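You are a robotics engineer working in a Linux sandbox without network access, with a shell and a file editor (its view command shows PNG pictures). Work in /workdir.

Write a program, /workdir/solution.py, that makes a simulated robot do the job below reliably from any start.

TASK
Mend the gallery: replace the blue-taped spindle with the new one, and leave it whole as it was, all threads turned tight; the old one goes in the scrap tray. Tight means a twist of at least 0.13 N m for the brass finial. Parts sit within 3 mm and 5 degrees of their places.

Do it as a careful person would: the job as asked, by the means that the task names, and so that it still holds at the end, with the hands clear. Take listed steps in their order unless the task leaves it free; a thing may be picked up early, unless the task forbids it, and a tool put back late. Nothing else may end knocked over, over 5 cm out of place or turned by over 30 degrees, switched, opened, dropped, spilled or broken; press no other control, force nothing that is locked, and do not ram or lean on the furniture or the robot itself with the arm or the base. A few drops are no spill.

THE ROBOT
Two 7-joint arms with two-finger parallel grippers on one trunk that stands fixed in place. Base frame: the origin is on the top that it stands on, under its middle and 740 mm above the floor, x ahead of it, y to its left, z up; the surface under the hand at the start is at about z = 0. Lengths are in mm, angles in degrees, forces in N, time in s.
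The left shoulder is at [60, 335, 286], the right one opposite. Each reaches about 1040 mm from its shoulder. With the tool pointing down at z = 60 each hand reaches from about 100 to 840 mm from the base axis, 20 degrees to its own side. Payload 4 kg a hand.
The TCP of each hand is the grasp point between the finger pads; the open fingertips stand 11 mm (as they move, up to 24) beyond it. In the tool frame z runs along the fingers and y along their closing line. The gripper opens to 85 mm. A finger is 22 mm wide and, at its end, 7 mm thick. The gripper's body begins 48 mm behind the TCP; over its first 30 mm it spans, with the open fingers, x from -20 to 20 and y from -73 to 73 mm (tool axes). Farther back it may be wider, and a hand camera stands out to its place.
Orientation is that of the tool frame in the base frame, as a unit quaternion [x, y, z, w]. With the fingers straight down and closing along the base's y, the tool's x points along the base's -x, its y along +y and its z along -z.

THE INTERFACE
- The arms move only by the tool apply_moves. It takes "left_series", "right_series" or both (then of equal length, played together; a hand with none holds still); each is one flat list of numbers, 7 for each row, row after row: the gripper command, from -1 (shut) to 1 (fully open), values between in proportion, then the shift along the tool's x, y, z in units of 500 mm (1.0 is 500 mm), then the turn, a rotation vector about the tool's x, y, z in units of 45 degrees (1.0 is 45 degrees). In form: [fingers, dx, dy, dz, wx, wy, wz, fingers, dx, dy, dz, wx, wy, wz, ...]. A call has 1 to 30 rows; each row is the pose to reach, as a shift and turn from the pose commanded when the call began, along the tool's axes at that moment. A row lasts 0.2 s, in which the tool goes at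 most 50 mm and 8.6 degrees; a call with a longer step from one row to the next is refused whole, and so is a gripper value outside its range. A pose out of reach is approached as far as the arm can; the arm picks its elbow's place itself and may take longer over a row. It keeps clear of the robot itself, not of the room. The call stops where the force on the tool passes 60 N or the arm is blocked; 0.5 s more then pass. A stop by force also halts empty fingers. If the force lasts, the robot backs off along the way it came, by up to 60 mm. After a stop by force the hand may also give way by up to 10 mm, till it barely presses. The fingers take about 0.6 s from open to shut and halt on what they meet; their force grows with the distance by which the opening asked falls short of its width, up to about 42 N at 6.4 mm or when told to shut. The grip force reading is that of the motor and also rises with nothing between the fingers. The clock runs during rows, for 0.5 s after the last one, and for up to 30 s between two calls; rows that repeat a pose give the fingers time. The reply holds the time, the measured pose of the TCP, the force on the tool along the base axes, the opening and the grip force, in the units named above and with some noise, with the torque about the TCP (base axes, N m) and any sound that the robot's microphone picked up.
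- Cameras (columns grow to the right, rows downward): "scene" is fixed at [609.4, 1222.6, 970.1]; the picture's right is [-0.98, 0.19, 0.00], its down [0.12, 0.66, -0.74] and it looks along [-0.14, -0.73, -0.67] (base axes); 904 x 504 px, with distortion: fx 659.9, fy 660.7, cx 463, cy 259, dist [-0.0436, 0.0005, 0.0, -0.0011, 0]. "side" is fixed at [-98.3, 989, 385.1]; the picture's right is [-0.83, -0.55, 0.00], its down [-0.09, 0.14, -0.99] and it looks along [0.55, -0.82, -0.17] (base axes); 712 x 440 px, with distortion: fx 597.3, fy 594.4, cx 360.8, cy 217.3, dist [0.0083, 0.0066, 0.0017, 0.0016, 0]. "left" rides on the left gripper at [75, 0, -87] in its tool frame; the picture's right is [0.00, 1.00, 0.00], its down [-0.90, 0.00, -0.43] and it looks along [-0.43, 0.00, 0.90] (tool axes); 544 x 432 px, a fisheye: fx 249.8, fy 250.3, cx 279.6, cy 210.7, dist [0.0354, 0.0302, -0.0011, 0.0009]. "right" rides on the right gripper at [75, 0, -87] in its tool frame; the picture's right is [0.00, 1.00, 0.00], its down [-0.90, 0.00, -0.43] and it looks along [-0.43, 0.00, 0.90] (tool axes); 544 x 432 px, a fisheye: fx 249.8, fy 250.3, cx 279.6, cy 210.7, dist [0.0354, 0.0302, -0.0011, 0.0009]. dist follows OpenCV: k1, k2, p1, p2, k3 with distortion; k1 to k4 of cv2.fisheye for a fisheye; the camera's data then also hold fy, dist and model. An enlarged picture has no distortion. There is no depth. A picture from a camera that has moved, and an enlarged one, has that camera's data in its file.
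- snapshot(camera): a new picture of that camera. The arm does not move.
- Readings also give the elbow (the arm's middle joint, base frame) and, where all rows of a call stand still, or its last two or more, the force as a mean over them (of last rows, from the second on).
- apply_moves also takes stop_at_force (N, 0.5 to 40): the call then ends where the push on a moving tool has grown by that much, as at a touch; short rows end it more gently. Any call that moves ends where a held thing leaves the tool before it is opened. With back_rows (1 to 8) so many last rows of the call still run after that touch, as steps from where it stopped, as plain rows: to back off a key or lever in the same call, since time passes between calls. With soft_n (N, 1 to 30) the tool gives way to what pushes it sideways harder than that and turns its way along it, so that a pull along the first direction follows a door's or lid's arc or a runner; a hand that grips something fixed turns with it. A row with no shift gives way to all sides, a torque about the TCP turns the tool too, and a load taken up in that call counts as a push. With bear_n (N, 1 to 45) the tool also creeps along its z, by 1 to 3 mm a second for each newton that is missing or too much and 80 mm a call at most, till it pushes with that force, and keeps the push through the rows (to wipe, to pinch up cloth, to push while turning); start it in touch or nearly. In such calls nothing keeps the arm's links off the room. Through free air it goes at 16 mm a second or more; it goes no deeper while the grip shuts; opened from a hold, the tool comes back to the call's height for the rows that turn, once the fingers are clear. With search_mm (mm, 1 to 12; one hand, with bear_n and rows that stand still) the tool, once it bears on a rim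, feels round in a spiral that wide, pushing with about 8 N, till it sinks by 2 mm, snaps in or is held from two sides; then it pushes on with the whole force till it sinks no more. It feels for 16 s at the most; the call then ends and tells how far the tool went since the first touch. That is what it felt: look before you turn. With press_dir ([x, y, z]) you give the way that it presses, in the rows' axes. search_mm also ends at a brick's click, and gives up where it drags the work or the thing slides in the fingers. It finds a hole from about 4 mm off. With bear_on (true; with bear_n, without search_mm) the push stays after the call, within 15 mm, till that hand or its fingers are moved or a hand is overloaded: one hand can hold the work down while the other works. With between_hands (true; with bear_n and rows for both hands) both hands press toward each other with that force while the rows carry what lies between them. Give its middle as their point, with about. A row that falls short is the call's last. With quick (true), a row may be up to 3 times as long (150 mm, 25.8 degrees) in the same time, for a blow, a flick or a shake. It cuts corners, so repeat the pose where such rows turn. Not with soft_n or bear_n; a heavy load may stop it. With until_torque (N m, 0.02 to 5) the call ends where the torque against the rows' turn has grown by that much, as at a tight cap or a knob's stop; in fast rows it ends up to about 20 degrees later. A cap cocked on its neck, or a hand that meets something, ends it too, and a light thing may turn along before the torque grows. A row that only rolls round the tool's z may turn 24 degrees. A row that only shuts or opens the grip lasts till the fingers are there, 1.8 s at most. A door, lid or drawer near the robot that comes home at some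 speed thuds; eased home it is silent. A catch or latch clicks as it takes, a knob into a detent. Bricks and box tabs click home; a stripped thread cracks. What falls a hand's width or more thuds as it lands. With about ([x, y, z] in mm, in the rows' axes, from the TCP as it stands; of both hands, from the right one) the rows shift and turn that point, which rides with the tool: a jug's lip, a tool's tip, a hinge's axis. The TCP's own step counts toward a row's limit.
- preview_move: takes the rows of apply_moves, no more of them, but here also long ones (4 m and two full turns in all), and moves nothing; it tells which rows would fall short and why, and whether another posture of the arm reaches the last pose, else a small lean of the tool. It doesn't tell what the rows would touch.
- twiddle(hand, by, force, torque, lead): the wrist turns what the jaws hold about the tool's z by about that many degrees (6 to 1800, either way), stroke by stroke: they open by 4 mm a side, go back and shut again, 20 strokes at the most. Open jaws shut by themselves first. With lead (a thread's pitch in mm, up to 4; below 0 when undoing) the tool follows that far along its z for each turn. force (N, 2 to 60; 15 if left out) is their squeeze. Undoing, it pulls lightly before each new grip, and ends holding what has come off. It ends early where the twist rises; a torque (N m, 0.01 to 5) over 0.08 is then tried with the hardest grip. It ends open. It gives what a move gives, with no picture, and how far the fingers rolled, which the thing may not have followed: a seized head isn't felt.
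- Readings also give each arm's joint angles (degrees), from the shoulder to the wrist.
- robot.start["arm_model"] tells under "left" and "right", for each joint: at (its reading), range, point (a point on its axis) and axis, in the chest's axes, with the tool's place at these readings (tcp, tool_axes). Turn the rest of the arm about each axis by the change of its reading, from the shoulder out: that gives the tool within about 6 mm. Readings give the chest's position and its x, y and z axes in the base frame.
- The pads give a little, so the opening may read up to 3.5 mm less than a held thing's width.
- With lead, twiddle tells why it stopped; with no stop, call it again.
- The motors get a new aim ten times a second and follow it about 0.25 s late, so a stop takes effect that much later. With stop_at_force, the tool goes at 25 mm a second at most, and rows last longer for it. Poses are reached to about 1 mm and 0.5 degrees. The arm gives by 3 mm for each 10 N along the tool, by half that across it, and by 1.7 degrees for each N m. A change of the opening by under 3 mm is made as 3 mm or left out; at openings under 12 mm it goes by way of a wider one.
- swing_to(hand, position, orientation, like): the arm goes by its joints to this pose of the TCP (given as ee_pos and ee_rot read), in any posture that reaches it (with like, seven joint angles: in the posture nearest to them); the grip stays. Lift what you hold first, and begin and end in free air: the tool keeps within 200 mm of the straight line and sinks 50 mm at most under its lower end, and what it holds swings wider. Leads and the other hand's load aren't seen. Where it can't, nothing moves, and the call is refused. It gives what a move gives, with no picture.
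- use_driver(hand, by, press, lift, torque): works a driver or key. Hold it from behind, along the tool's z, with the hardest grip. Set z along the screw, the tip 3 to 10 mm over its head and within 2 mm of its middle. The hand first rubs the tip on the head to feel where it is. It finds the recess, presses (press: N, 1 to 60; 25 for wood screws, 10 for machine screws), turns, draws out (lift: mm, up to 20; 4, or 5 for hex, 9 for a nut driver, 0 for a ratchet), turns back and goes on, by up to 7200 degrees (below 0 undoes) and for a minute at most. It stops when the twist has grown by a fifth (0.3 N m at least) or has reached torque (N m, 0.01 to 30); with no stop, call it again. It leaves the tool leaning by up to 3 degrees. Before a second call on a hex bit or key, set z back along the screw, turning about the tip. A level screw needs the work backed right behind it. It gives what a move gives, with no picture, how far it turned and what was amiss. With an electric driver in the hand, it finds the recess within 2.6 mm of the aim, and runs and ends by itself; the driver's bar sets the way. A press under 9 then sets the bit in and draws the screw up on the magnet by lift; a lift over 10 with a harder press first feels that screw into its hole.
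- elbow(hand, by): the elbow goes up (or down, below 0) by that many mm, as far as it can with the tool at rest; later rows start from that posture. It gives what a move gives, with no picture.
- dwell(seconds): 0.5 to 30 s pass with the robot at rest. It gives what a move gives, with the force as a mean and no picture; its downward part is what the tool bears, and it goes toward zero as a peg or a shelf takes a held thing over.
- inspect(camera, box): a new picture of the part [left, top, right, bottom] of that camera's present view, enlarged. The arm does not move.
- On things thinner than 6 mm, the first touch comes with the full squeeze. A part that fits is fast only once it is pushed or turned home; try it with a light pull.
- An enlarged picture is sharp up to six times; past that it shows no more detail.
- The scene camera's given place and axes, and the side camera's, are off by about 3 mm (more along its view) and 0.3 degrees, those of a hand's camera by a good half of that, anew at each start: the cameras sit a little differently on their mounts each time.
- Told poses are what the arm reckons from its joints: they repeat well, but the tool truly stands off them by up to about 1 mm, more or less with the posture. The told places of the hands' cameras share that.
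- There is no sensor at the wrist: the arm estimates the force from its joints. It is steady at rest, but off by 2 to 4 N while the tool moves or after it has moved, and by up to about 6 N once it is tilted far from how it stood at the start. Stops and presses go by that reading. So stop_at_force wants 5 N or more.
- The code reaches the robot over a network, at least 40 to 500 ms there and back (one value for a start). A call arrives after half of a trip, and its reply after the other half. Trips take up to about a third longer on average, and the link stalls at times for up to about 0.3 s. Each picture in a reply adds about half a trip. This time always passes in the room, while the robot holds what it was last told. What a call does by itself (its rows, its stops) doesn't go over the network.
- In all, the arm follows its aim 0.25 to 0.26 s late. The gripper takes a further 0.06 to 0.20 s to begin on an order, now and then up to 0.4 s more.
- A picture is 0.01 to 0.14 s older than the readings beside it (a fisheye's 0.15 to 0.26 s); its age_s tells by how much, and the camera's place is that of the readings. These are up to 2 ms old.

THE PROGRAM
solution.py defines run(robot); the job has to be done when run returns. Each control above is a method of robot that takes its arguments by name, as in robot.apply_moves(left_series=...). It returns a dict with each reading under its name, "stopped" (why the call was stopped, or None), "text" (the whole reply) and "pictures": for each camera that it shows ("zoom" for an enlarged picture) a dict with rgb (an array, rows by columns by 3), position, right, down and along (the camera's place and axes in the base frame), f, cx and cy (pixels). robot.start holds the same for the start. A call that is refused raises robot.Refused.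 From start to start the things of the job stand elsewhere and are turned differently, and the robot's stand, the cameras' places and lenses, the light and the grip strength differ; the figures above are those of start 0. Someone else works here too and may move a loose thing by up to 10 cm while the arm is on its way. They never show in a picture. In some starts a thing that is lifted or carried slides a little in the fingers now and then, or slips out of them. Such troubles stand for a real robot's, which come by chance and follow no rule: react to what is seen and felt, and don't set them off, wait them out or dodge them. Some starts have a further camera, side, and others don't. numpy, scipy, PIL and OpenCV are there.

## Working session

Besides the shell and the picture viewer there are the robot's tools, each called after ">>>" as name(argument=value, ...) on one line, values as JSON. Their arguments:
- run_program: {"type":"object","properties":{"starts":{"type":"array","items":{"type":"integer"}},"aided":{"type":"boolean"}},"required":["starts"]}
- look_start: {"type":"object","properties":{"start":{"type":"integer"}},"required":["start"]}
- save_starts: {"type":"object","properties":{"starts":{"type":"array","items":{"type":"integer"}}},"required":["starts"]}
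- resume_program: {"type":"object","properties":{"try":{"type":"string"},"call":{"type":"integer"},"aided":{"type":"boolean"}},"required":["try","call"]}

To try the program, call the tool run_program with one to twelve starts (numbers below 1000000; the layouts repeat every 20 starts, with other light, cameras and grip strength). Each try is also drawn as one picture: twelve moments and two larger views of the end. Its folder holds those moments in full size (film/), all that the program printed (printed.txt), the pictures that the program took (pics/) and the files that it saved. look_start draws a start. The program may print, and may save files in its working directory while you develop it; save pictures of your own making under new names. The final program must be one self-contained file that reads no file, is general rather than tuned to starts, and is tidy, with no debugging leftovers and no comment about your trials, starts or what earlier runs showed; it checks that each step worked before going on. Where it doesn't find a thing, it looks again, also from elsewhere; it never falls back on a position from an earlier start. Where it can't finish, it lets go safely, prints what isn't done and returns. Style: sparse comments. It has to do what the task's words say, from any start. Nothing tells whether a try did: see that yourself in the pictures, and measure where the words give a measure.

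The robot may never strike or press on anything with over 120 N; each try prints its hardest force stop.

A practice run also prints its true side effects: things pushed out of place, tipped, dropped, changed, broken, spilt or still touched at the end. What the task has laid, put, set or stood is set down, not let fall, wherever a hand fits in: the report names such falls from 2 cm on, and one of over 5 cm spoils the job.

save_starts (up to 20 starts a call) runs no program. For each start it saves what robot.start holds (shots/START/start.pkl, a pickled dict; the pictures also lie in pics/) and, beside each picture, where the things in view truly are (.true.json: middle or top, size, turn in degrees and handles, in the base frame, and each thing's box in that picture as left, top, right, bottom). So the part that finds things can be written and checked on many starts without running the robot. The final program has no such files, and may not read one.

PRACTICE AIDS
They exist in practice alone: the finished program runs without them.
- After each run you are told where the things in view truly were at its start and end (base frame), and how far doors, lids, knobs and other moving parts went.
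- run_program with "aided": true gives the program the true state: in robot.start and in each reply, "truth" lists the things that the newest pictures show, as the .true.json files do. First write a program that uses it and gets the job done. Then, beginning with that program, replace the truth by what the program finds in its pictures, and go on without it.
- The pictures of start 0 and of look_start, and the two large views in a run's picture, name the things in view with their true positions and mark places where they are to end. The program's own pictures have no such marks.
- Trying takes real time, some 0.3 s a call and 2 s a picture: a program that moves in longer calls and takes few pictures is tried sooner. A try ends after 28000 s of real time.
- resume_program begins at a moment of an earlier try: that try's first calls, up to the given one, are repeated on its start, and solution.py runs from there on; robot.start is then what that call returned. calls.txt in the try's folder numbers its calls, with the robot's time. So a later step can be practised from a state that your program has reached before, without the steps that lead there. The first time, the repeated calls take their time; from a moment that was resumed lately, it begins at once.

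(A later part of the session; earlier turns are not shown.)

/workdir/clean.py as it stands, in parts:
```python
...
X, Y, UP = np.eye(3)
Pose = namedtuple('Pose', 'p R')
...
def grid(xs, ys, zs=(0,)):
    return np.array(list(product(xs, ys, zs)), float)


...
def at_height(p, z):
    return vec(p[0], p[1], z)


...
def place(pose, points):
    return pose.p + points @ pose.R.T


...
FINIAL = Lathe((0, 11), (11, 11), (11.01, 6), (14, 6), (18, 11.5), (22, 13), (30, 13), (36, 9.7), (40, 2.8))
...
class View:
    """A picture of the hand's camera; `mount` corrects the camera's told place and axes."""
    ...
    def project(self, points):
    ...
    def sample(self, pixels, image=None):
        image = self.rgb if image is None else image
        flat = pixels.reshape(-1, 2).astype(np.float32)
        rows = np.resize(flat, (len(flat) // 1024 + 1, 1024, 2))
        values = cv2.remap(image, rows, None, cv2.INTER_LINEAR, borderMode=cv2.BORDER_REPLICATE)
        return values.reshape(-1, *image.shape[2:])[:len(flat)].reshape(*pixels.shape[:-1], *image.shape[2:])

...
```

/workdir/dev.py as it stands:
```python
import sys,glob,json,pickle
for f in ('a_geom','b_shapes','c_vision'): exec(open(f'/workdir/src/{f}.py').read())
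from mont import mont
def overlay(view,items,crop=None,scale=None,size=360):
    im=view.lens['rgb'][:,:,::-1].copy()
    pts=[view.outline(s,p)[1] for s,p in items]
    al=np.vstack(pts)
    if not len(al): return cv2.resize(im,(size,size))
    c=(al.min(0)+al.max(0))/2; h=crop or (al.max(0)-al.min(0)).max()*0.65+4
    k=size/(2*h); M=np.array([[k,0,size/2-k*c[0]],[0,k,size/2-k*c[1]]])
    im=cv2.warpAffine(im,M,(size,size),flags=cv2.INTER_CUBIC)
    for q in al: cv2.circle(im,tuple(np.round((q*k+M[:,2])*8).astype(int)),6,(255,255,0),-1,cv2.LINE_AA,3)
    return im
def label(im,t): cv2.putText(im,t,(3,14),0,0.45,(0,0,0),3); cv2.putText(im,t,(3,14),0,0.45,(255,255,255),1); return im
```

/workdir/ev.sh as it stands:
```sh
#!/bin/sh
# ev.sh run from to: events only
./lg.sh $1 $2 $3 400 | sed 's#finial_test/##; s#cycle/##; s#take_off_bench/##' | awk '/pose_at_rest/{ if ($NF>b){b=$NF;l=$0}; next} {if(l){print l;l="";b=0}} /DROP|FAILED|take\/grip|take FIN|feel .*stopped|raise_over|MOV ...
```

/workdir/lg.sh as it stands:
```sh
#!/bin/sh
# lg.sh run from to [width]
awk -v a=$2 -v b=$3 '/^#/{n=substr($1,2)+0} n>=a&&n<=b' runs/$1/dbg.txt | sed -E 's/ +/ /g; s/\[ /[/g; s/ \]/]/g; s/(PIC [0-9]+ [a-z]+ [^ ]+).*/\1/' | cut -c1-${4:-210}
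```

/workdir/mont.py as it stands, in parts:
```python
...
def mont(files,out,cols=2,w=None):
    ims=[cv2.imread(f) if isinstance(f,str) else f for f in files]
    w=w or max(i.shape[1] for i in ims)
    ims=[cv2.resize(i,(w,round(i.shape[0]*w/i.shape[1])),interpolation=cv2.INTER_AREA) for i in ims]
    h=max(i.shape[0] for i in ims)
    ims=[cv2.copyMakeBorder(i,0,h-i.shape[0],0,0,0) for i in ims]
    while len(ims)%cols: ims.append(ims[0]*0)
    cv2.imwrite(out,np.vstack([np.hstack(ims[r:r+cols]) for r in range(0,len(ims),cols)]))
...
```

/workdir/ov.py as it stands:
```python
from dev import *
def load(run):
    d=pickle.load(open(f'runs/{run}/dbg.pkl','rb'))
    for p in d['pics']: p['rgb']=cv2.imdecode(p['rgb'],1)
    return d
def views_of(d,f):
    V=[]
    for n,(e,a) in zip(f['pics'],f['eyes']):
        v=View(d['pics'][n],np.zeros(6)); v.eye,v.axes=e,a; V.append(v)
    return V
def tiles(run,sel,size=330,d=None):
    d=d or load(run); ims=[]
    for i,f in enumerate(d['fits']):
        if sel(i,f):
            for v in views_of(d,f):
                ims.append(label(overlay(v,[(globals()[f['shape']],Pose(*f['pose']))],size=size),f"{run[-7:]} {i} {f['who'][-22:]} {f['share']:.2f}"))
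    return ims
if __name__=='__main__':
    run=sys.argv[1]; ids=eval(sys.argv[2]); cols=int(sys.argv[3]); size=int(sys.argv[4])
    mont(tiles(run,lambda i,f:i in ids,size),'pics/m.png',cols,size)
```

>>> run_program(starts=[1,2,3,5,8,9,11,13,14,17])

```text
start 1: the program ran to its end; ended at 876 s after 416 calls; force stops 0; side effects: star broad was pushed out of place; gallery finial was dropped, not set down; picture: runs/047_start1/film.png
truly, at the start (base frame, mm): spindle middle [416.0, 290.0, 76.0], turned -180.0 degrees; spindle middle [372.0, 290.0, 76.0], turned -180.0 degrees; spindle middle [483.0, 214.0, 67.0], turned -159.0 degrees; spindle middle [284.0, 290.0, 76.0], turned -180.0 degrees; top rail middle [350.0, 290.0, 128.0], turned 180.0 degrees; brass finial middle [462.0, 290.0, 155.0], turned -180.0 degrees; brass finial middle [238.0, 290.0, 155.0], turned -180.0 degrees; blue-taped spindle middle [328.0, 290.0, 76.0], turned -180.0 degrees; scrap tray top [666.0, 295.0, 4.0], turned 177.0 degrees; broad diamond middle [375.0, -22.0, 10.0], turned -86.0 degrees; broad diamond middle [280.0, 25.0, 10.0], turned -96.0 degrees; broad diamond middle [470.0, 25.0, 10.0], turned -83.0 degrees; broad diamond middle [280.0, -70.0, 10.0], turned -82.0 degrees; broad diamond middle [470.0, -70.0, 10.0], turned -99.0 degrees; spindle block middle [483.0, 214.0, 11.0], turned -159.0 degrees; gallery base middle [350.0, 290.0, 77.0], turned -180.0 degrees
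truly, at the end (base frame, mm): spindle middle [415.0, 291.0, 76.0], turned -180.0 degrees; spindle middle [371.0, 290.0, 76.0], turned -180.0 degrees; spindle middle [667.0, 318.0, 12.0], turned 19.0 degrees; spindle middle [283.0, 290.0, 76.0], turned -180.0 degrees; top rail middle [349.0, 290.0, 128.0], turned -180.0 degrees; brass finial middle [461.0, 291.0, 155.0], turned -180.0 degrees; brass finial middle [237.0, 290.0, 161.0], turned -158.0 degrees; blue-taped spindle middle [327.0, 290.0, 76.0], turned -180.0 degrees; scrap tray top [666.0, 295.0, 4.0], turned 177.0 degrees; gallery base middle [349.0, 290.0, 77.0], turned -180.0 degrees; spindle block middle [483.0, 214.0, 11.0], turned -159.0 degrees; ten-sided frame middle [335.0, -250.0, 12.0], turned -90.0 degrees; slim diamond middle [375.0, -478.0, 10.0], turned -86.0 degrees; slim diamond middle [470.0, -430.0, 10.0], turned -99.0 degrees; scrap tray middle [666.0, 295.0, 18.0], turned 177.0 degrees
DROP [314.   5.  10.] #68
DROP [-106.   -7.  192.] #89
FAILED bring | the near finial is held askew #106
DROP [-74. -48. 192.] #184
FAILED bring | the near finial is held askew #213
FAILED bring | the near finial is held askew #249
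DROP [-34. -98.  96.] #327
DROP [-34. -98. 141.] #380
CYCLES 4

start 2: the program ran to its end; ended at 487 s after 213 calls; force stops 0; side effects: none; picture: runs/047_start2/film.png
truly, at the start (base frame, mm): spindle middle [366.0, 440.0, 76.0], turned -180.0 degrees; spindle middle [322.0, 440.0, 76.0], turned -180.0 degrees; spindle middle [399.0, 353.0, 67.0], turned 148.0 degrees; spindle middle [234.0, 440.0, 76.0], turned -180.0 degrees; top rail middle [300.0, 440.0, 128.0], turned 180.0 degrees; brass finial middle [412.0, 440.0, 155.0], turned -180.0 degrees; brass finial middle [188.0, 440.0, 155.0], turned -180.0 degrees; blue-taped spindle middle [278.0, 440.0, 76.0], turned -180.0 degrees; scrap tray top [619.0, 380.0, 4.0], turned -176.0 degrees; parquetry leaflet middle [589.0, 60.0, 133.0], turned -90.0 degrees; broad diamond middle [420.0, 80.0, 10.0], turned -99.0 degrees; broad diamond middle [325.0, 128.0, 10.0], turned -86.0 degrees; broad diamond middle [230.0, 80.0, 10.0], turned -82.0 degrees; ten-sided frame middle [285.0, -100.0, 12.0], turned -90.0 degrees; broad diamond middle [420.0, 175.0, 10.0], turned -83.0 degrees; gallery base middle [300.0, 440.0, 77.0], turned -180.0 degrees
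truly, at the end (base frame, mm): spindle middle [367.0, 440.0, 76.0], turned -180.0 degrees; spindle middle [323.0, 440.0, 76.0], turned -180.0 degrees; spindle middle [618.0, 381.0, 57.0], turned 146.0 degrees; spindle middle [235.0, 440.0, 76.0], turned 180.0 degrees; top rail middle [301.0, 440.0, 128.0], turned -180.0 degrees; brass finial middle [366.0, 383.0, 20.0], turned -122.0 degrees; brass finial middle [189.0, 440.0, 155.0], turned -180.0 degrees; blue-taped spindle middle [279.0, 440.0, 76.0], turned -180.0 degrees; scrap tray top [619.0, 380.0, 4.0], turned -176.0 degrees; spindle block middle [393.0, 351.0, 11.0], turned 144.0 degrees; gallery base middle [301.0, 440.0, 77.0], turned -180.0 degrees; broad diamond middle [420.0, 175.0, 10.0], turned -83.0 degrees; slim diamond middle [325.0, -328.0, 10.0], turned -86.0 degrees; broad diamond middle [325.0, 128.0, 10.0], turned -86.0 degrees; broad diamond middle [230.0, 175.0, 10.0], turned -96.0 degrees; slim diamond middle [420.0, -280.0, 10.0], turned -99.0 degrees
DROP [318. -57.  10.] #60
DROP [ 42. -87. 192.] #82
FAILED bring | something is in the way to the far finial #97
FAILED bring | something is in the way to the far finial #120
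FAILED bring | something is in the way to the far finial #141
FAILED bring | something is in the way to the far finial #162
FAILED bring | something is in the way to the far finial #185
FAILED bring | something is in the way to the far finial #206
GAVE UP after 0
Stopped: the far finial is not where it should be. Not done: test

start 3: the program ran to its end; ended at 888 s after 446 calls; force stops 0; side effects: gallery finial was dropped, not set down; picture: runs/047_start3/film.png
truly, at the start (base frame, mm): spindle middle [416.0, 290.0, 76.0], turned -180.0 degrees; spindle middle [372.0, 290.0, 76.0], turned -180.0 degrees; spindle middle [566.0, 259.0, 67.0], turned -160.0 degrees; spindle middle [284.0, 290.0, 76.0], turned -180.0 degrees; top rail middle [350.0, 290.0, 128.0], turned 180.0 degrees; brass finial middle [462.0, 290.0, 155.0], turned -180.0 degrees; brass finial middle [238.0, 290.0, 155.0], turned -180.0 degrees; blue-taped spindle middle [328.0, 290.0, 76.0], turned -180.0 degrees; scrap tray top [687.0, 262.0, 4.0], turned -180.0 degrees; broad diamond middle [375.0, -22.0, 10.0], turned -86.0 degrees; broad diamond middle [280.0, 25.0, 10.0], turned -96.0 degrees; broad diamond middle [470.0, 25.0, 10.0], turned -83.0 degrees; broad diamond middle [280.0, -70.0, 10.0], turned -82.0 degrees; broad diamond middle [470.0, -70.0, 10.0], turned -99.0 degrees; parquetry leaflet middle [639.0, -90.0, 133.0], turned -90.0 degrees; gallery base middle [350.0, 290.0, 77.0], turned -180.0 degrees
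truly, at the end (base frame, mm): spindle middle [416.0, 290.0, 76.0], turned -178.0 degrees; spindle middle [372.0, 290.0, 76.0], turned -179.0 degrees; spindle middle [685.0, 262.0, 57.0], turned -166.0 degrees; spindle middle [284.0, 289.0, 76.0], turned 174.0 degrees; top rail middle [350.0, 290.0, 128.0], turned -180.0 degrees; brass finial middle [462.0, 290.0, 155.0], turned -180.0 degrees; brass finial middle [238.0, 290.0, 161.0], turned -95.0 degrees; blue-taped spindle middle [327.0, 290.0, 76.0], turned -178.0 degrees; scrap tray top [687.0, 262.0, 4.0], turned -180.0 degrees; gallery base middle [350.0, 290.0, 77.0], turned -180.0 degrees; spindle block middle [566.0, 259.0, 11.0], turned -160.0 degrees; ten-sided frame middle [335.0, -250.0, 12.0], turned -90.0 degrees; slim diamond middle [375.0, -478.0, 10.0], turned -86.0 degrees; slim diamond middle [470.0, -430.0, 10.0], turned -99.0 degrees
DROP [336. -27.  10.] #69
DROP [-50. -78. 192.] #91
DROP [-34. -98.  86.] #155
DROP [-53. -74. 192.] #208
DROP [-34. -98. 165.] #275
FAILED bring | the near finial does not come free #379
FAILED bring | the near finial was not found #439
CYCLES 5

start 5: the program ran to its end; ended at 850 s after 406 calls; force stops 0; side effects: gallery finial was dropped, not set down; picture: runs/047_start5/film.png
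truly, at the start (base frame, mm): spindle middle [366.0, 290.0, 76.0], turned -180.0 degrees; spindle middle [322.0, 290.0, 76.0], turned -180.0 degrees; spindle middle [511.0, 226.0, 67.0], turned 168.0 degrees; spindle middle [234.0, 290.0, 76.0], turned -180.0 degrees; top rail middle [300.0, 290.0, 128.0], turned 180.0 degrees; brass finial middle [412.0, 290.0, 155.0], turned -180.0 degrees; brass finial middle [188.0, 290.0, 155.0], turned -180.0 degrees; blue-taped spindle middle [278.0, 290.0, 76.0], turned -180.0 degrees; scrap tray top [621.0, 266.0, 4.0], turned -178.0 degrees; gallery base middle [300.0, 290.0, 77.0], turned -180.0 degrees; broad diamond middle [420.0, 25.0, 10.0], turned -83.0 degrees; broad diamond middle [325.0, -22.0, 10.0], turned -86.0 degrees; broad diamond middle [420.0, -70.0, 10.0], turned -99.0 degrees; parquetry leaflet middle [589.0, -90.0, 133.0], turned -90.0 degrees; broad diamond middle [230.0, 25.0, 10.0], turned -96.0 degrees; spindle block middle [511.0, 226.0, 11.0], turned 168.0 degrees
truly, at the end (base frame, mm): spindle middle [367.0, 291.0, 76.0], turned -180.0 degrees; spindle middle [323.0, 290.0, 76.0], turned -180.0 degrees; spindle middle [619.0, 265.0, 57.0], turned 165.0 degrees; spindle middle [235.0, 289.0, 76.0], turned -179.0 degrees; top rail middle [300.0, 290.0, 128.0], turned -180.0 degrees; brass finial middle [412.0, 291.0, 161.0], turned 155.0 degrees; brass finial middle [188.0, 289.0, 155.0], turned -180.0 degrees; blue-taped spindle middle [278.0, 290.0, 76.0], turned -179.0 degrees; scrap tray top [621.0, 266.0, 4.0], turned -178.0 degrees; gallery base middle [300.0, 290.0, 77.0], turned -180.0 degrees; spindle block middle [511.0, 226.0, 11.0], turned 168.0 degrees; ten-sided frame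 middle [285.0, -250.0, 12.0], turned -90.0 degrees; scrap tray middle [621.0, 266.0, 18.0], turned -178.0 degrees; slim diamond middle [420.0, -430.0, 10.0], turned -99.0 degrees; slim diamond middle [325.0, -478.0, 10.0], turned -86.0 degrees
DROP [320. -25.  10.] #65
DROP [ 58. -67. 192.] #86
DROP [ 57. -68. 192.] #153
DROP [ 62. -62. 192.] #202
DROP [ 85. -34. 192.] #257
DROP [ 91. -26. 192.] #314
DROP [ 84. -36. 192.] #370
CYCLES 6

start 8: the program ran to its end; ended at 895 s after 449 calls; force stops 0; side effects: gallery finial was dropped, not set down; picture: runs/047_start8/film.png
truly, at the start (base frame, mm): spindle middle [366.0, 290.0, 76.0], turned -180.0 degrees; spindle middle [322.0, 290.0, 76.0], turned -180.0 degrees; spindle middle [504.0, 334.0, 67.0], turned -171.0 degrees; spindle middle [234.0, 290.0, 76.0], turned -180.0 degrees; top rail middle [300.0, 290.0, 128.0], turned 180.0 degrees; brass finial middle [412.0, 290.0, 155.0], turned -180.0 degrees; brass finial middle [188.0, 290.0, 155.0], turned -180.0 degrees; blue-taped spindle middle [278.0, 290.0, 76.0], turned -180.0 degrees; scrap tray top [616.0, 227.0, 4.0], turned 178.0 degrees; broad diamond middle [420.0, 25.0, 10.0], turned -83.0 degrees; broad diamond middle [325.0, -22.0, 10.0], turned -86.0 degrees; broad diamond middle [420.0, -70.0, 10.0], turned -99.0 degrees; parquetry leaflet middle [589.0, -90.0, 133.0], turned -90.0 degrees; broad diamond middle [230.0, 25.0, 10.0], turned -96.0 degrees; gallery base middle [300.0, 290.0, 77.0], turned -180.0 degrees; broad diamond middle [230.0, -70.0, 10.0], turned -82.0 degrees
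truly, at the end (base frame, mm): spindle middle [367.0, 291.0, 76.0], turned -180.0 degrees; spindle middle [323.0, 290.0, 76.0], turned -180.0 degrees; spindle middle [614.0, 228.0, 57.0], turned -162.0 degrees; spindle middle [235.0, 290.0, 76.0], turned 180.0 degrees; top rail middle [301.0, 290.0, 128.0], turned -180.0 degrees; brass finial middle [413.0, 291.0, 155.0], turned -180.0 degrees; brass finial middle [189.0, 289.0, 161.0], turned 20.0 degrees; blue-taped spindle middle [279.0, 290.0, 76.0], turned 178.0 degrees; scrap tray top [616.0, 227.0, 4.0], turned 178.0 degrees; gallery base middle [301.0, 290.0, 77.0], turned -180.0 degrees; spindle block middle [504.0, 334.0, 11.0], turned -171.0 degrees; ten-sided frame middle [285.0, -250.0, 12.0], turned -90.0 degrees; scrap tray middle [616.0, 227.0, 18.0], turned 178.0 degrees; slim diamond middle [420.0, -430.0, 10.0], turned -99.0 degrees; slim diamond middle [325.0, -478.0, 10.0], turned -86.0 degrees
DROP [314. -61.  10.] #74
DROP [-79. -41. 192.] #96
FAILED bring | the near finial is held askew #122
DROP [-34. -98. 171.] #192
FAILED bring | the near finial is held askew #211
DROP [-51. -76. 192.] #294
DROP [-65. -59. 192.] #359
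DROP [-34. -98.  89.] #413
CYCLES 5

start 9: the program ran to its end; ended at 895 s after 415 calls; force stops 0; side effects: gallery finial was dropped, not set down; picture: runs/047_start9/film.png
truly, at the start (base frame, mm): spindle middle [366.0, 340.0, 76.0], turned -180.0 degrees; spindle middle [322.0, 340.0, 76.0], turned -180.0 degrees; spindle middle [401.0, 253.0, 67.0], turned 152.0 degrees; spindle middle [234.0, 340.0, 76.0], turned -180.0 degrees; top rail middle [300.0, 340.0, 128.0], turned 180.0 degrees; brass finial middle [412.0, 340.0, 155.0], turned -180.0 degrees; brass finial middle [188.0, 340.0, 155.0], turned -180.0 degrees; blue-taped spindle middle [278.0, 340.0, 76.0], turned -180.0 degrees; scrap tray top [626.0, 312.0, 4.0], turned -178.0 degrees; broad diamond middle [325.0, 28.0, 10.0], turned -86.0 degrees; broad diamond middle [420.0, -20.0, 10.0], turned -99.0 degrees; parquetry leaflet middle [589.0, -40.0, 133.0], turned -90.0 degrees; broad diamond middle [420.0, 75.0, 10.0], turned -83.0 degrees; broad diamond middle [230.0, -20.0, 10.0], turned -82.0 degrees; broad diamond middle [230.0, 75.0, 10.0], turned -96.0 degrees; spindle block middle [401.0, 253.0, 11.0], turned 152.0 degrees
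truly, at the end (base frame, mm): spindle middle [366.0, 341.0, 76.0], turned -179.0 degrees; spindle middle [323.0, 340.0, 76.0], turned -180.0 degrees; spindle middle [623.0, 311.0, 57.0], turned 154.0 degrees; spindle middle [234.0, 339.0, 76.0], turned -180.0 degrees; top rail middle [300.0, 340.0, 128.0], turned -180.0 degrees; brass finial middle [134.0, 195.0, 13.0], turned 35.0 degrees; brass finial middle [188.0, 339.0, 155.0], turned -180.0 degrees; blue-taped spindle middle [279.0, 340.0, 76.0], turned -179.0 degrees; scrap tray top [626.0, 312.0, 4.0], turned -178.0 degrees; gallery base middle [300.0, 340.0, 77.0], turned -180.0 degrees; spindle block middle [405.0, 254.0, 11.0], turned 153.0 degrees; slim diamond middle [420.0, -380.0, 10.0], turned -99.0 degrees; scrap tray middle [626.0, 312.0, 18.0], turned -178.0 degrees; ten-sided frame middle [285.0, -200.0, 12.0], turned -90.0 degrees; slim diamond middle [325.0, -428.0, 10.0], turned -86.0 degrees; broad diamond middle [420.0, 75.0, 10.0], turned -83.0 degrees
DROP [324. -28.  10.] #64
DROP [ 34. -98. 167.] #85
DROP [ 34. -98. 154.] #138
DROP [ 34. -98. 109.] #197
DROP [ 34. -98. 158.] #261
FAILED bring | something is in the way to the far finial #282
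FAILED bring | the far finial is not where it should be #309
FAILED park | the far finial slipped out of the fingers #312
FAILED bring | a pose is out of reach #334
FAILED bring | a pose is out of reach #358
FAILED bring | a pose is out of reach #382
FAILED bring | a pose is out of reach #406
GAVE UP after 3
Stopped: the far finial is not where it should be. Not done: test

start 11: the program ran to its end; ended at 1337 s after 511 calls; force stops 0; side effects: none; picture: runs/047_start11/film.png
truly, at the start (base frame, mm): spindle middle [416.0, 290.0, 76.0], turned -180.0 degrees; spindle middle [372.0, 290.0, 76.0], turned -180.0 degrees; spindle middle [563.0, 331.0, 67.0], turned -178.0 degrees; spindle middle [284.0, 290.0, 76.0], turned -180.0 degrees; top rail middle [350.0, 290.0, 128.0], turned 180.0 degrees; brass finial middle [462.0, 290.0, 155.0], turned -180.0 degrees; brass finial middle [238.0, 290.0, 155.0], turned -180.0 degrees; blue-taped spindle middle [328.0, 290.0, 76.0], turned -180.0 degrees; scrap tray top [669.0, 271.0, 4.0], turned -179.0 degrees; broad diamond middle [375.0, -22.0, 10.0], turned -86.0 degrees; broad diamond middle [470.0, 25.0, 10.0], turned -83.0 degrees; broad diamond middle [280.0, 25.0, 10.0], turned -96.0 degrees; broad diamond middle [470.0, -70.0, 10.0], turned -99.0 degrees; broad diamond middle [280.0, -70.0, 10.0], turned -82.0 degrees; parquetry leaflet middle [639.0, -90.0, 133.0], turned -90.0 degrees; gallery base middle [350.0, 290.0, 77.0], turned -180.0 degrees
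truly, at the end (base frame, mm): spindle middle [416.0, 291.0, 76.0], turned -180.0 degrees; spindle middle [372.0, 290.0, 76.0], turned -180.0 degrees; spindle middle [668.0, 272.0, 57.0], turned -176.0 degrees; spindle middle [285.0, 290.0, 76.0], turned -180.0 degrees; top rail middle [351.0, 290.0, 128.0], turned -180.0 degrees; brass finial middle [463.0, 291.0, 155.0], turned -180.0 degrees; brass finial middle [263.0, 299.0, 148.0], turned -55.0 degrees; blue-taped spindle middle [328.0, 290.0, 76.0], turned -180.0 degrees; scrap tray top [669.0, 271.0, 4.0], turned -179.0 degrees; gallery base middle [351.0, 290.0, 77.0], turned -180.0 degrees; spindle block middle [563.0, 331.0, 11.0], turned -178.0 degrees; ten-sided frame middle [335.0, -250.0, 12.0], turned -90.0 degrees; slim diamond middle [375.0, -478.0, 10.0], turned -86.0 degrees; slim diamond middle [470.0, -430.0, 10.0], turned -99.0 degrees; scrap tray middle [669.0, 271.0, 18.0], turned -179.0 degrees
DROP [318. -18.  10.] #68
DROP [-34. -98. 128.] #89
DROP [-106.   -0.  162.] #142
FAILED bring | the near finial was not found #194
FAILED bring | the near finial was not found #258
FAILED bring | the near finial was not found #318
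FAILED bring | the near finial was not found #378
FAILED bring | the near finial was not found #442
FAILED bring | the near finial was not found #502
GAVE UP after 1
Stopped: the near finial is not where it should be. Not done: test

start 13: the program ran to its end; ended at 1164 s after 455 calls; force stops 0; side effects: gallery finial was dropped, not set down; picture: runs/047_start13/film.png
truly, at the start (base frame, mm): spindle middle [366.0, 340.0, 76.0], turned -180.0 degrees; spindle middle [322.0, 340.0, 76.0], turned -180.0 degrees; spindle middle [513.0, 348.0, 67.0], turned -167.0 degrees; spindle middle [234.0, 340.0, 76.0], turned -180.0 degrees; top rail middle [300.0, 340.0, 128.0], turned 180.0 degrees; brass finial middle [412.0, 340.0, 155.0], turned -180.0 degrees; brass finial middle [188.0, 340.0, 155.0], turned -180.0 degrees; blue-taped spindle middle [278.0, 340.0, 76.0], turned -180.0 degrees; scrap tray top [630.0, 338.0, 4.0], turned -176.0 degrees; broad diamond middle [420.0, 75.0, 10.0], turned -83.0 degrees; broad diamond middle [325.0, 28.0, 10.0], turned -86.0 degrees; broad diamond middle [420.0, -20.0, 10.0], turned -99.0 degrees; parquetry leaflet middle [589.0, -40.0, 133.0], turned -90.0 degrees; broad diamond middle [230.0, 75.0, 10.0], turned -96.0 degrees; broad diamond middle [230.0, -20.0, 10.0], turned -82.0 degrees; gallery base middle [300.0, 340.0, 77.0], turned -180.0 degrees
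truly, at the end (base frame, mm): spindle middle [367.0, 341.0, 76.0], turned -178.0 degrees; spindle middle [322.0, 340.0, 76.0], turned -180.0 degrees; spindle middle [627.0, 337.0, 57.0], turned -166.0 degrees; spindle middle [235.0, 340.0, 76.0], turned -180.0 degrees; top rail middle [300.0, 340.0, 128.0], turned -180.0 degrees; brass finial middle [412.0, 341.0, 161.0], turned -23.0 degrees; brass finial middle [188.0, 339.0, 155.0], turned -180.0 degrees; blue-taped spindle middle [279.0, 340.0, 76.0], turned -180.0 degrees; scrap tray top [630.0, 338.0, 4.0], turned -176.0 degrees; gallery base middle [300.0, 340.0, 77.0], turned -180.0 degrees; spindle block middle [513.0, 348.0, 11.0], turned -167.0 degrees; slim diamond middle [420.0, -380.0, 10.0], turned -99.0 degrees; scrap tray middle [630.0, 338.0, 18.0], turned -176.0 degrees; ten-sided frame middle [285.0, -200.0, 12.0], turned -90.0 degrees; slim diamond middle [325.0, -428.0, 10.0], turned -86.0 degrees; broad diamond middle [422.0, 72.0, 10.0], turned -79.0 degrees
DROP [327.  -2.  10.] #62
DROP [ 60. -64. 192.] #83
DROP [111.   2. 166.] #135
FAILED bring | the far finial was not found #191
DROP [110.  -2. 192.] #216
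FAILED bring | the far finial is not where it should be #233
DROP [ 43. -86. 192.] #305
DROP [ 95. -21. 192.] #361
DROP [ 60. -65. 192.] #417
CYCLES 6

start 14: the program ran to its end; ended at 1656 s after 588 calls; force stops 0; side effects: none; picture: runs/047_start14/film.png
truly, at the start (base frame, mm): spindle middle [366.0, 290.0, 76.0], turned -180.0 degrees; spindle middle [322.0, 290.0, 76.0], turned -180.0 degrees; spindle middle [496.0, 355.0, 67.0], turned -175.0 degrees; spindle middle [234.0, 290.0, 76.0], turned -180.0 degrees; top rail middle [300.0, 290.0, 128.0], turned 180.0 degrees; brass finial middle [412.0, 290.0, 155.0], turned -180.0 degrees; brass finial middle [188.0, 290.0, 155.0], turned -180.0 degrees; blue-taped spindle middle [278.0, 290.0, 76.0], turned -180.0 degrees; scrap tray top [619.0, 238.0, 4.0], turned -175.0 degrees; broad diamond middle [420.0, 25.0, 10.0], turned -83.0 degrees; broad diamond middle [325.0, -22.0, 10.0], turned -86.0 degrees; broad diamond middle [420.0, -70.0, 10.0], turned -99.0 degrees; parquetry leaflet middle [589.0, -90.0, 133.0], turned -90.0 degrees; broad diamond middle [230.0, 25.0, 10.0], turned -96.0 degrees; spindle block middle [496.0, 355.0, 11.0], turned -175.0 degrees; broad diamond middle [230.0, -70.0, 10.0], turned -82.0 degrees
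truly, at the end (base frame, mm): spindle middle [365.0, 290.0, 76.0], turned -180.0 degrees; spindle middle [321.0, 290.0, 76.0], turned -180.0 degrees; spindle middle [617.0, 240.0, 57.0], turned -169.0 degrees; spindle middle [234.0, 290.0, 76.0], turned -180.0 degrees; top rail middle [299.0, 290.0, 128.0], turned -180.0 degrees; brass finial middle [402.0, 278.0, 155.0], turned -63.0 degrees; brass finial middle [187.0, 289.0, 155.0], turned -180.0 degrees; blue-taped spindle middle [277.0, 290.0, 76.0], turned -180.0 degrees; scrap tray top [619.0, 238.0, 4.0], turned -175.0 degrees; gallery base middle [299.0, 290.0, 77.0], turned -180.0 degrees; spindle block middle [496.0, 355.0, 11.0], turned -175.0 degrees; ten-sided frame middle [285.0, -250.0, 12.0], turned -90.0 degrees; scrap tray middle [619.0, 238.0, 18.0], turned -175.0 degrees; slim diamond middle [420.0, -430.0, 10.0], turned -99.0 degrees; slim diamond middle [325.0, -478.0, 10.0], turned -86.0 degrees
DROP [317. -50.  10.] #65
DROP [ 95. -22. 192.] #87
DROP [ 60. -64. 192.] #143
FAILED bring | the far finial is held askew #160
DROP [103. -11. 192.] #236
FAILED bring | the far finial was not found #298
FAILED bring | the far finial was not found #366
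FAILED bring | the far finial was not found #434
FAILED bring | the far finial was not found #502
FAILED bring | the far finial was not found #572
FAILED bring | out of calls #580
GAVE UP after 2
Stopped: the far finial is not where it should be. Not done: test

start 17: the program ran to its end; ended at 1233 s after 588 calls; force stops 0; side effects: gallery finial on the floor; gallery finial was dropped, not set down; picture: runs/047_start17/film.png
truly, at the start (base frame, mm): spindle middle [416.0, 290.0, 76.0], turned -180.0 degrees; spindle middle [372.0, 290.0, 76.0], turned -180.0 degrees; spindle middle [465.0, 207.0, 67.0], turned 176.0 degrees; spindle middle [284.0, 290.0, 76.0], turned -180.0 degrees; top rail middle [350.0, 290.0, 128.0], turned 180.0 degrees; brass finial middle [462.0, 290.0, 155.0], turned -180.0 degrees; brass finial middle [238.0, 290.0, 155.0], turned -180.0 degrees; blue-taped spindle middle [328.0, 290.0, 76.0], turned -180.0 degrees; scrap tray top [662.0, 247.0, 4.0], turned 177.0 degrees; broad diamond middle [470.0, 25.0, 10.0], turned -83.0 degrees; spindle block middle [465.0, 207.0, 11.0], turned 176.0 degrees; broad diamond middle [375.0, -22.0, 10.0], turned -86.0 degrees; parquetry leaflet middle [639.0, -90.0, 133.0], turned -90.0 degrees; broad diamond middle [470.0, -70.0, 10.0], turned -99.0 degrees; broad diamond middle [280.0, 25.0, 10.0], turned -96.0 degrees; gallery base middle [350.0, 290.0, 77.0], turned -180.0 degrees
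truly, at the end (base frame, mm): spindle middle [417.0, 291.0, 76.0], turned 178.0 degrees; spindle middle [373.0, 290.0, 76.0], turned 178.0 degrees; spindle middle [660.0, 247.0, 57.0], turned 171.0 degrees; spindle middle [285.0, 290.0, 76.0], turned -179.0 degrees; top rail middle [351.0, 290.0, 128.0], turned -180.0 degrees; brass finial middle [667.0, 1167.0, -720.0], turned 93.0 degrees; brass finial middle [239.0, 289.0, 155.0], turned -180.0 degrees; blue-taped spindle middle [329.0, 290.0, 76.0], turned -180.0 degrees; scrap tray top [662.0, 247.0, 4.0], turned 177.0 degrees; gallery base middle [351.0, 290.0, 77.0], turned -180.0 degrees; spindle block middle [475.0, 205.0, 11.0], turned 173.0 degrees; ten-sided frame middle [335.0, -250.0, 12.0], turned -90.0 degrees; slim diamond middle [375.0, -478.0, 10.0], turned -86.0 degrees; slim diamond middle [470.0, -430.0, 10.0], turned -99.0 degrees; scrap tray middle [662.0, 247.0, 18.0], turned 177.0 degrees
DROP [310. -43.  10.] #61
DROP [ 34. -98. 125.] #83
DROP [ 34. -98. 112.] #139
DROP [ 34. -98. 192.] #194
DROP [ 34. -98. 190.] #243
DROP [ 67. -56. 192.] #296
FAILED bring | something is in the way to the far finial #311
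FAILED bring | something is in the way to the far finial #332
DROP [115.   4. 186.] #395
FAILED bring | the far finial was not found #431
FAILED bring | the far finial was not found #475
FAILED bring | the far finial was not found #519
FAILED bring | the far finial was not found #563
FAILED bring | out of calls #573
FAILED bring | out of calls #581
GAVE UP after 5
Stopped: the far finial is not where it should be. Not done: test
```

```bash
cd /workdir; ./lg.sh 047_start3 318 380 200 | sed 's#finial_test/##' | grep "THREAD\|SEATED\|FAILED\|take/grip\|on_thread/feel\|measure_on_post FINIAL" | cut -c1-170 | awk '!/measure_on_post FINIAL/ || ++n%3==0'; echo; ./lg.sh 047_start9 312 336 330 | sed 's#finial_test/##' | grep -v "PIC\|FIT" | sed -E 's/ F \[[^]]*\] Mz [^ ]+//' | cut -c1-270
```

```text
#319 602.4 lift_finial/take/grip [237.7 288.7 173.9] e [0.5 0.1 -0.] yaw -83.1 [-0.8 7.7] F [1.6, 0.5, 2.1] Mz 0.18 w 25.5 25.9 j [28 -3 4 138 9 48 52] 
#323 608.5 lift_finial/on_thread/feel [237.9 290.3 179.] e [0.2 -0. -0.9] yaw 53.9 [-4.9 -6.6] F [-1.0, -0.8, 0.4] Mz 0.09 w 25.5 25.6 j [15 -3 13 138 -8 50 -50] 
 THREAD lift_finial near finial True share 0.75 0.65 rise 4.94 slant -8
#333 624.6 lift_finial/take/grip [237.3 288.6 174.2] e [0.1 0. 0.3] yaw -83.1 [-0.9 8.] F [-0.4, 0.5, 1.7] Mz 0.07 w 25.5 26.1 j [35 -3 10 139 10 49 51] 
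#337 630.8 lift_finial/on_thread/feel [238.5 290.5 178.3] e [0.8 0.2 -1.6] yaw 53.7 [-4.7 -6.1] F [2.3, 0.4, -4.8] Mz -0.08 w 25.5 25.7 j [20 -3 18 138 -7 50 -52] 
 THREAD lift_finial near finial True share 0.79 0.77 rise 3.35 slant -8
#345 643.8 lift_finial/take/grip [237.5 288.5 174.1] e [0.3 -0.1 0.2] yaw -83.2 [-1. 7.9] F [0.3, 0.9, 1.1] Mz 0.21 w 25.5 25.4 j [42 -3 17 139 10 49 51] 
#349 650.0 lift_finial/on_thread/feel [238.2 290.3 178.1] e [0.5 -0. -1.8] yaw 54.0 [-4.8 -6.4] F [2.9, -1.4, -6.1] Mz -0.09 w 25.5 25.9 j [26 -4 24 138 -7 50 -52] 
 THREAD lift_finial near finial True share 0.76 0.78 rise 3.92 slant -8
#357 663.2 lift_finial/take/grip [237.4 288.6 174.] e [0.2 0. 0.1] yaw -83.2 [-0.9 8.1] F [-0.9, -0.9, 1.4] Mz 0.3 w 25.5 25.8 j [52 -4 26 139 11 49 50] 
#361 669.4 lift_finial/on_thread/feel [238.4 290.5 178.3] e [0.7 0.2 -1.6] yaw 53.9 [-4.8 -6.4] F [2.1, 1.0, -5.6] Mz -0.06 w 25.5 25.9 j [35 -4 32 138 -6 50 -52] 
 THREAD lift_finial near finial True share 0.79 0.66 rise 3.84 slant -8
#369 682.5 lift_finial/take/grip [237.6 288.4 173.8] e [0.4 -0.2 -0.1] yaw -83.0 [-1.1 8.1] F [-0.2, 1.2, 2.1] Mz 0.13 w 25.5 25.8 j [61 -4 35 139 12 49 49] 
#373 688.6 lift_finial/on_thread/feel [238. 290.4 179.1] e [0.3 0.1 -0.8] yaw 53.9 [-4.8 -6.5] F [2.2, 0.0, -4.8] Mz -0.13 w 25.5 26.2 j [49 -6 45 138 -4 50 -55] 
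 THREAD lift_finial near finial True share 0.76 0.69 rise 4.63 slant -8
FAILED bring | the near finial does not come free #379

#312 655.3 back_off [279.8 244.3 260.] e [0.2 0.1 -0.3] yaw -7.9 [-0.4 0.3] w 20.8 0.1 j [10 -6 -10 121 -1 65 -11] 
FAILED park | the far finial slipped out of the fingers #312
#313 658.3 measure_on_post [412.5 340.4 216.8] e [0.1 -0.1 -0.2] yaw -79.0 [-0.2 -0.1] w 85.1 0.0 j [-2 12 0 110 0 57 81] 
#315 663.3 measure_on_post [412.3 340.1 216.8] e [-0.1 -0.4 -0.2] yaw 80.9 [0.2 -0.] w 85.1 0.0 j [18 12 23 112 -6 57 -72] 
#317 664.7 back_off/grip [412.4 340.1 216.8] e [0. -0.4 -0.2] yaw 80.9 [0.2 -0.] w 85.1 0.1 j [18 12 23 112 -6 57 -72] 
#318 665.7 back_off [412.4 340.1 216.8] e [0. -0.4 -0.2] yaw 80.9 [0.2 -0.] w 85.1 0.0 j [18 12 23 112 -6 57 -72] 
FAILED measure_on_post | the far finial is not where it should be #318
#319 667.9 search_bench [274.4 249.5 259.7] e [-0.8 0.3 -0.3] yaw 58.2 [0.1 -0.1] w 85.1 0.0 j [31 -8 9 123 1 65 -80] 
#321 672.8 search_bench [275.1 249.3 259.7] e [-0.1 0.1 -0.3] yaw -101.4 [0.1 -0.2] w 85.1 0.1 j [54 -10 29 124 5 65 74] 
#323 674.9 search_bench [131.9 200.6 294.8] e [-0.1 0.6 -0.2] yaw -125.8 [0.2 0.2] w 85.1 0.0 j [66 -22 3 125 1 77 62] 
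#325 679.0 search_bench [131.5 199.7 294.4] e [-0.5 -0.3 -0.6] yaw 3.0 [0.1 -0.1] w 85.1 0.0 j [23 -24 -20 125 -8 78 -44] 
#328 PREVIEW every row is in reach
#330 690.7 pick_up/reach_in [133.4 194.9 295.] e [0.4 -0.7 0.] yaw -232.0 [-12.2 15.2] w 38.4 0.1 j [117 -10 52 118 3 88 165] 
#332 699.8 pick_up/reach_in/feel [134.5 194.6 143.5] e [0. 0. 0.] yaw -231.7 [-11.9 15.1] w 38.4 0.0 j [175 -41 92 137 32 65 122] left hand out of reach, approached as far as the arm can: row 9 (row 9: joint 1 at its end (1 is at the shoulder); short by 4.0 mm and 0.0 d
#333 700.8 back_off/grip [134.5 194.7 143.5] e [0. 0.1 0.] yaw -231.8 [-12. 15.1] w 50.4 0.0 j [175 -41 92 137 32 65 122] 
#334 702.4 back_off [134.3 194.8 216.4] e [-0.2 0.2 -0.] yaw -231.7 [-11.9 15.1] w 50.4 0.1 j [165 -37 76 129 22 79 127] 
FAILED bring | a pose is out of reach #334
#335 703.9 straighten/swing/rise [133.9 194.8 349.5] e [-0.6 0.2 -0.5] yaw -231.7 [-12. 15.] w 50.4 0.1 j [153 -32 58 110 12 102 130] 
#336 SWING 711.5 [-0.2, 2.3, 0.8, 95.2, 0.2, 82.6, 0.9] None
```

```bash
cd /workdir && ./ev.sh 047_start2 82 210 150; python3 - <<'E'
from ov import *
ims=[]
for run,call in (('047_start2',97),('047_start17',311),('047_start9',282)):
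    d=load(run)
    F=[f for f in d['fits'] if f['who'].endswith('pose_at_rest') and d['pics'][f['pics'][0]]['call']<call]
    pics=F[-1]['pics']; f=max([g for g in F if g['pics']==pics],key=lambda g:g['share'])
    print(run,f['share'],place(Pose(*f['pose']),20*UP).round(),f['pose'][1][:,2].round(2))
    W=View(d['pics'][pics[-1]+1],d['mount']); c=place(Pose(*f['pose']),20*UP)
    g=grid(np.arange(-75,75,0.5),np.arange(-75,75,0.5)).reshape(300,300,3)+at_height(c,15)
    ims+=[label(W.sample(W.project(g)).astype(np.uint8)[:,:,::-1].copy(),run),overlay(views_of(d,f)[0],[(FINIAL,Pose(*f['pose']))],size=300)]
mont(ims,'pics/m.png',6,240)
E
```

```text
DROP [42. -87. 192.] #82
 FIT 48 search_bench/pose_at_rest/likeliest FINIAL [368.61 381.87 0.] d [-0.51 -0.13 0.] rot [0. 0. 1.59] share 0.96
#95 234.9 pick_up/reach_in/feel [368.3 381.5 46.] yaw -89.9 [0.1 8.] w 38.0 0.1 j [14 31 22 132 -9 18 103] stopped in row 15 (left hand): the force on
FAILED bring | something is in the way to the far finial #97
FAILED measure_on_post | the far finial is not where it should be #103
 FIT 57 search_bench/pose_at_rest/likeliest FINIAL [367.68 383.15 0.] d [-0.32 0.27 0.] rot [0. 0. -1.14] share 0.97
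#118 284.2 pick_up/reach_in/feel [367.4 379.4 47.3] yaw -90.4 [0.2 32.8] w 38.9 0.4 j [20 40 -4 128 57 43 15] stopped in row 15 (left hand): the force
FAILED bring | something is in the way to the far finial #120
FAILED measure_on_post | the far finial is not where it should be #126
 FIT 66 search_bench/pose_at_rest/likeliest FINIAL [367.48 382.99 0.] d [0.36 0.12 0.] rot [0. 0. 4.15] share 0.93
#139 330.0 pick_up/reach_in/feel [367. 380.7 47.2] yaw -90.2 [0.3 19.4] w 38.4 0.0 j [17 32 10 132 39 23 45] stopped in row 15 (left hand): the force 
FAILED bring | something is in the way to the far finial #141
FAILED measure_on_post | the far finial is not where it should be #147
 FIT 75 search_bench/pose_at_rest/likeliest FINIAL [366.49 383.28 0.] d [-0.39 0.41 0.] rot [0. 0. -3.9] share 0.94
#160 375.1 pick_up/reach_in/feel [366.1 381.9 46.3] yaw -90.4 [0.1 7.8] w 37.6 0.1 j [9 30 15 133 1 18 93] stopped in row 15 (left hand): the force on
FAILED bring | something is in the way to the far finial #162
FAILED measure_on_post | the far finial is not where it should be #168
 FIT 84 search_bench/pose_at_rest/likeliest FINIAL [366.55 383.28 0.] d [0.3 -0.47 0.] rot [0. 0. 3.44] share 0.96
#183 423.5 pick_up/reach_in/feel [368.3 378. 47.3] yaw -90.3 [0.5 32.7] w 37.6 0.1 j [19 40 -5 129 58 43 13] stopped in row 15 (left hand): the force 
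FAILED bring | something is in the way to the far finial #185
FAILED measure_on_post | the far finial is not where it should be #191
 FIT 93 search_bench/pose_at_rest/likeliest FINIAL [366.67 383.21 0.] d [0.67 -0.54 0.] rot [0. 0. 4.37] share 0.91
#204 469.4 pick_up/reach_in/feel [368.4 379.9 47.4] yaw -90.1 [0.3 19.7] w 37.6 0.1 j [17 32 9 132 40 24 44] stopped in row 15 (left hand): the force 
FAILED bring | something is in the way to the far finial #206Traceback (most recent call last):
  File "<stdin>", line 6, in <module>
IndexError: list index out of range
```

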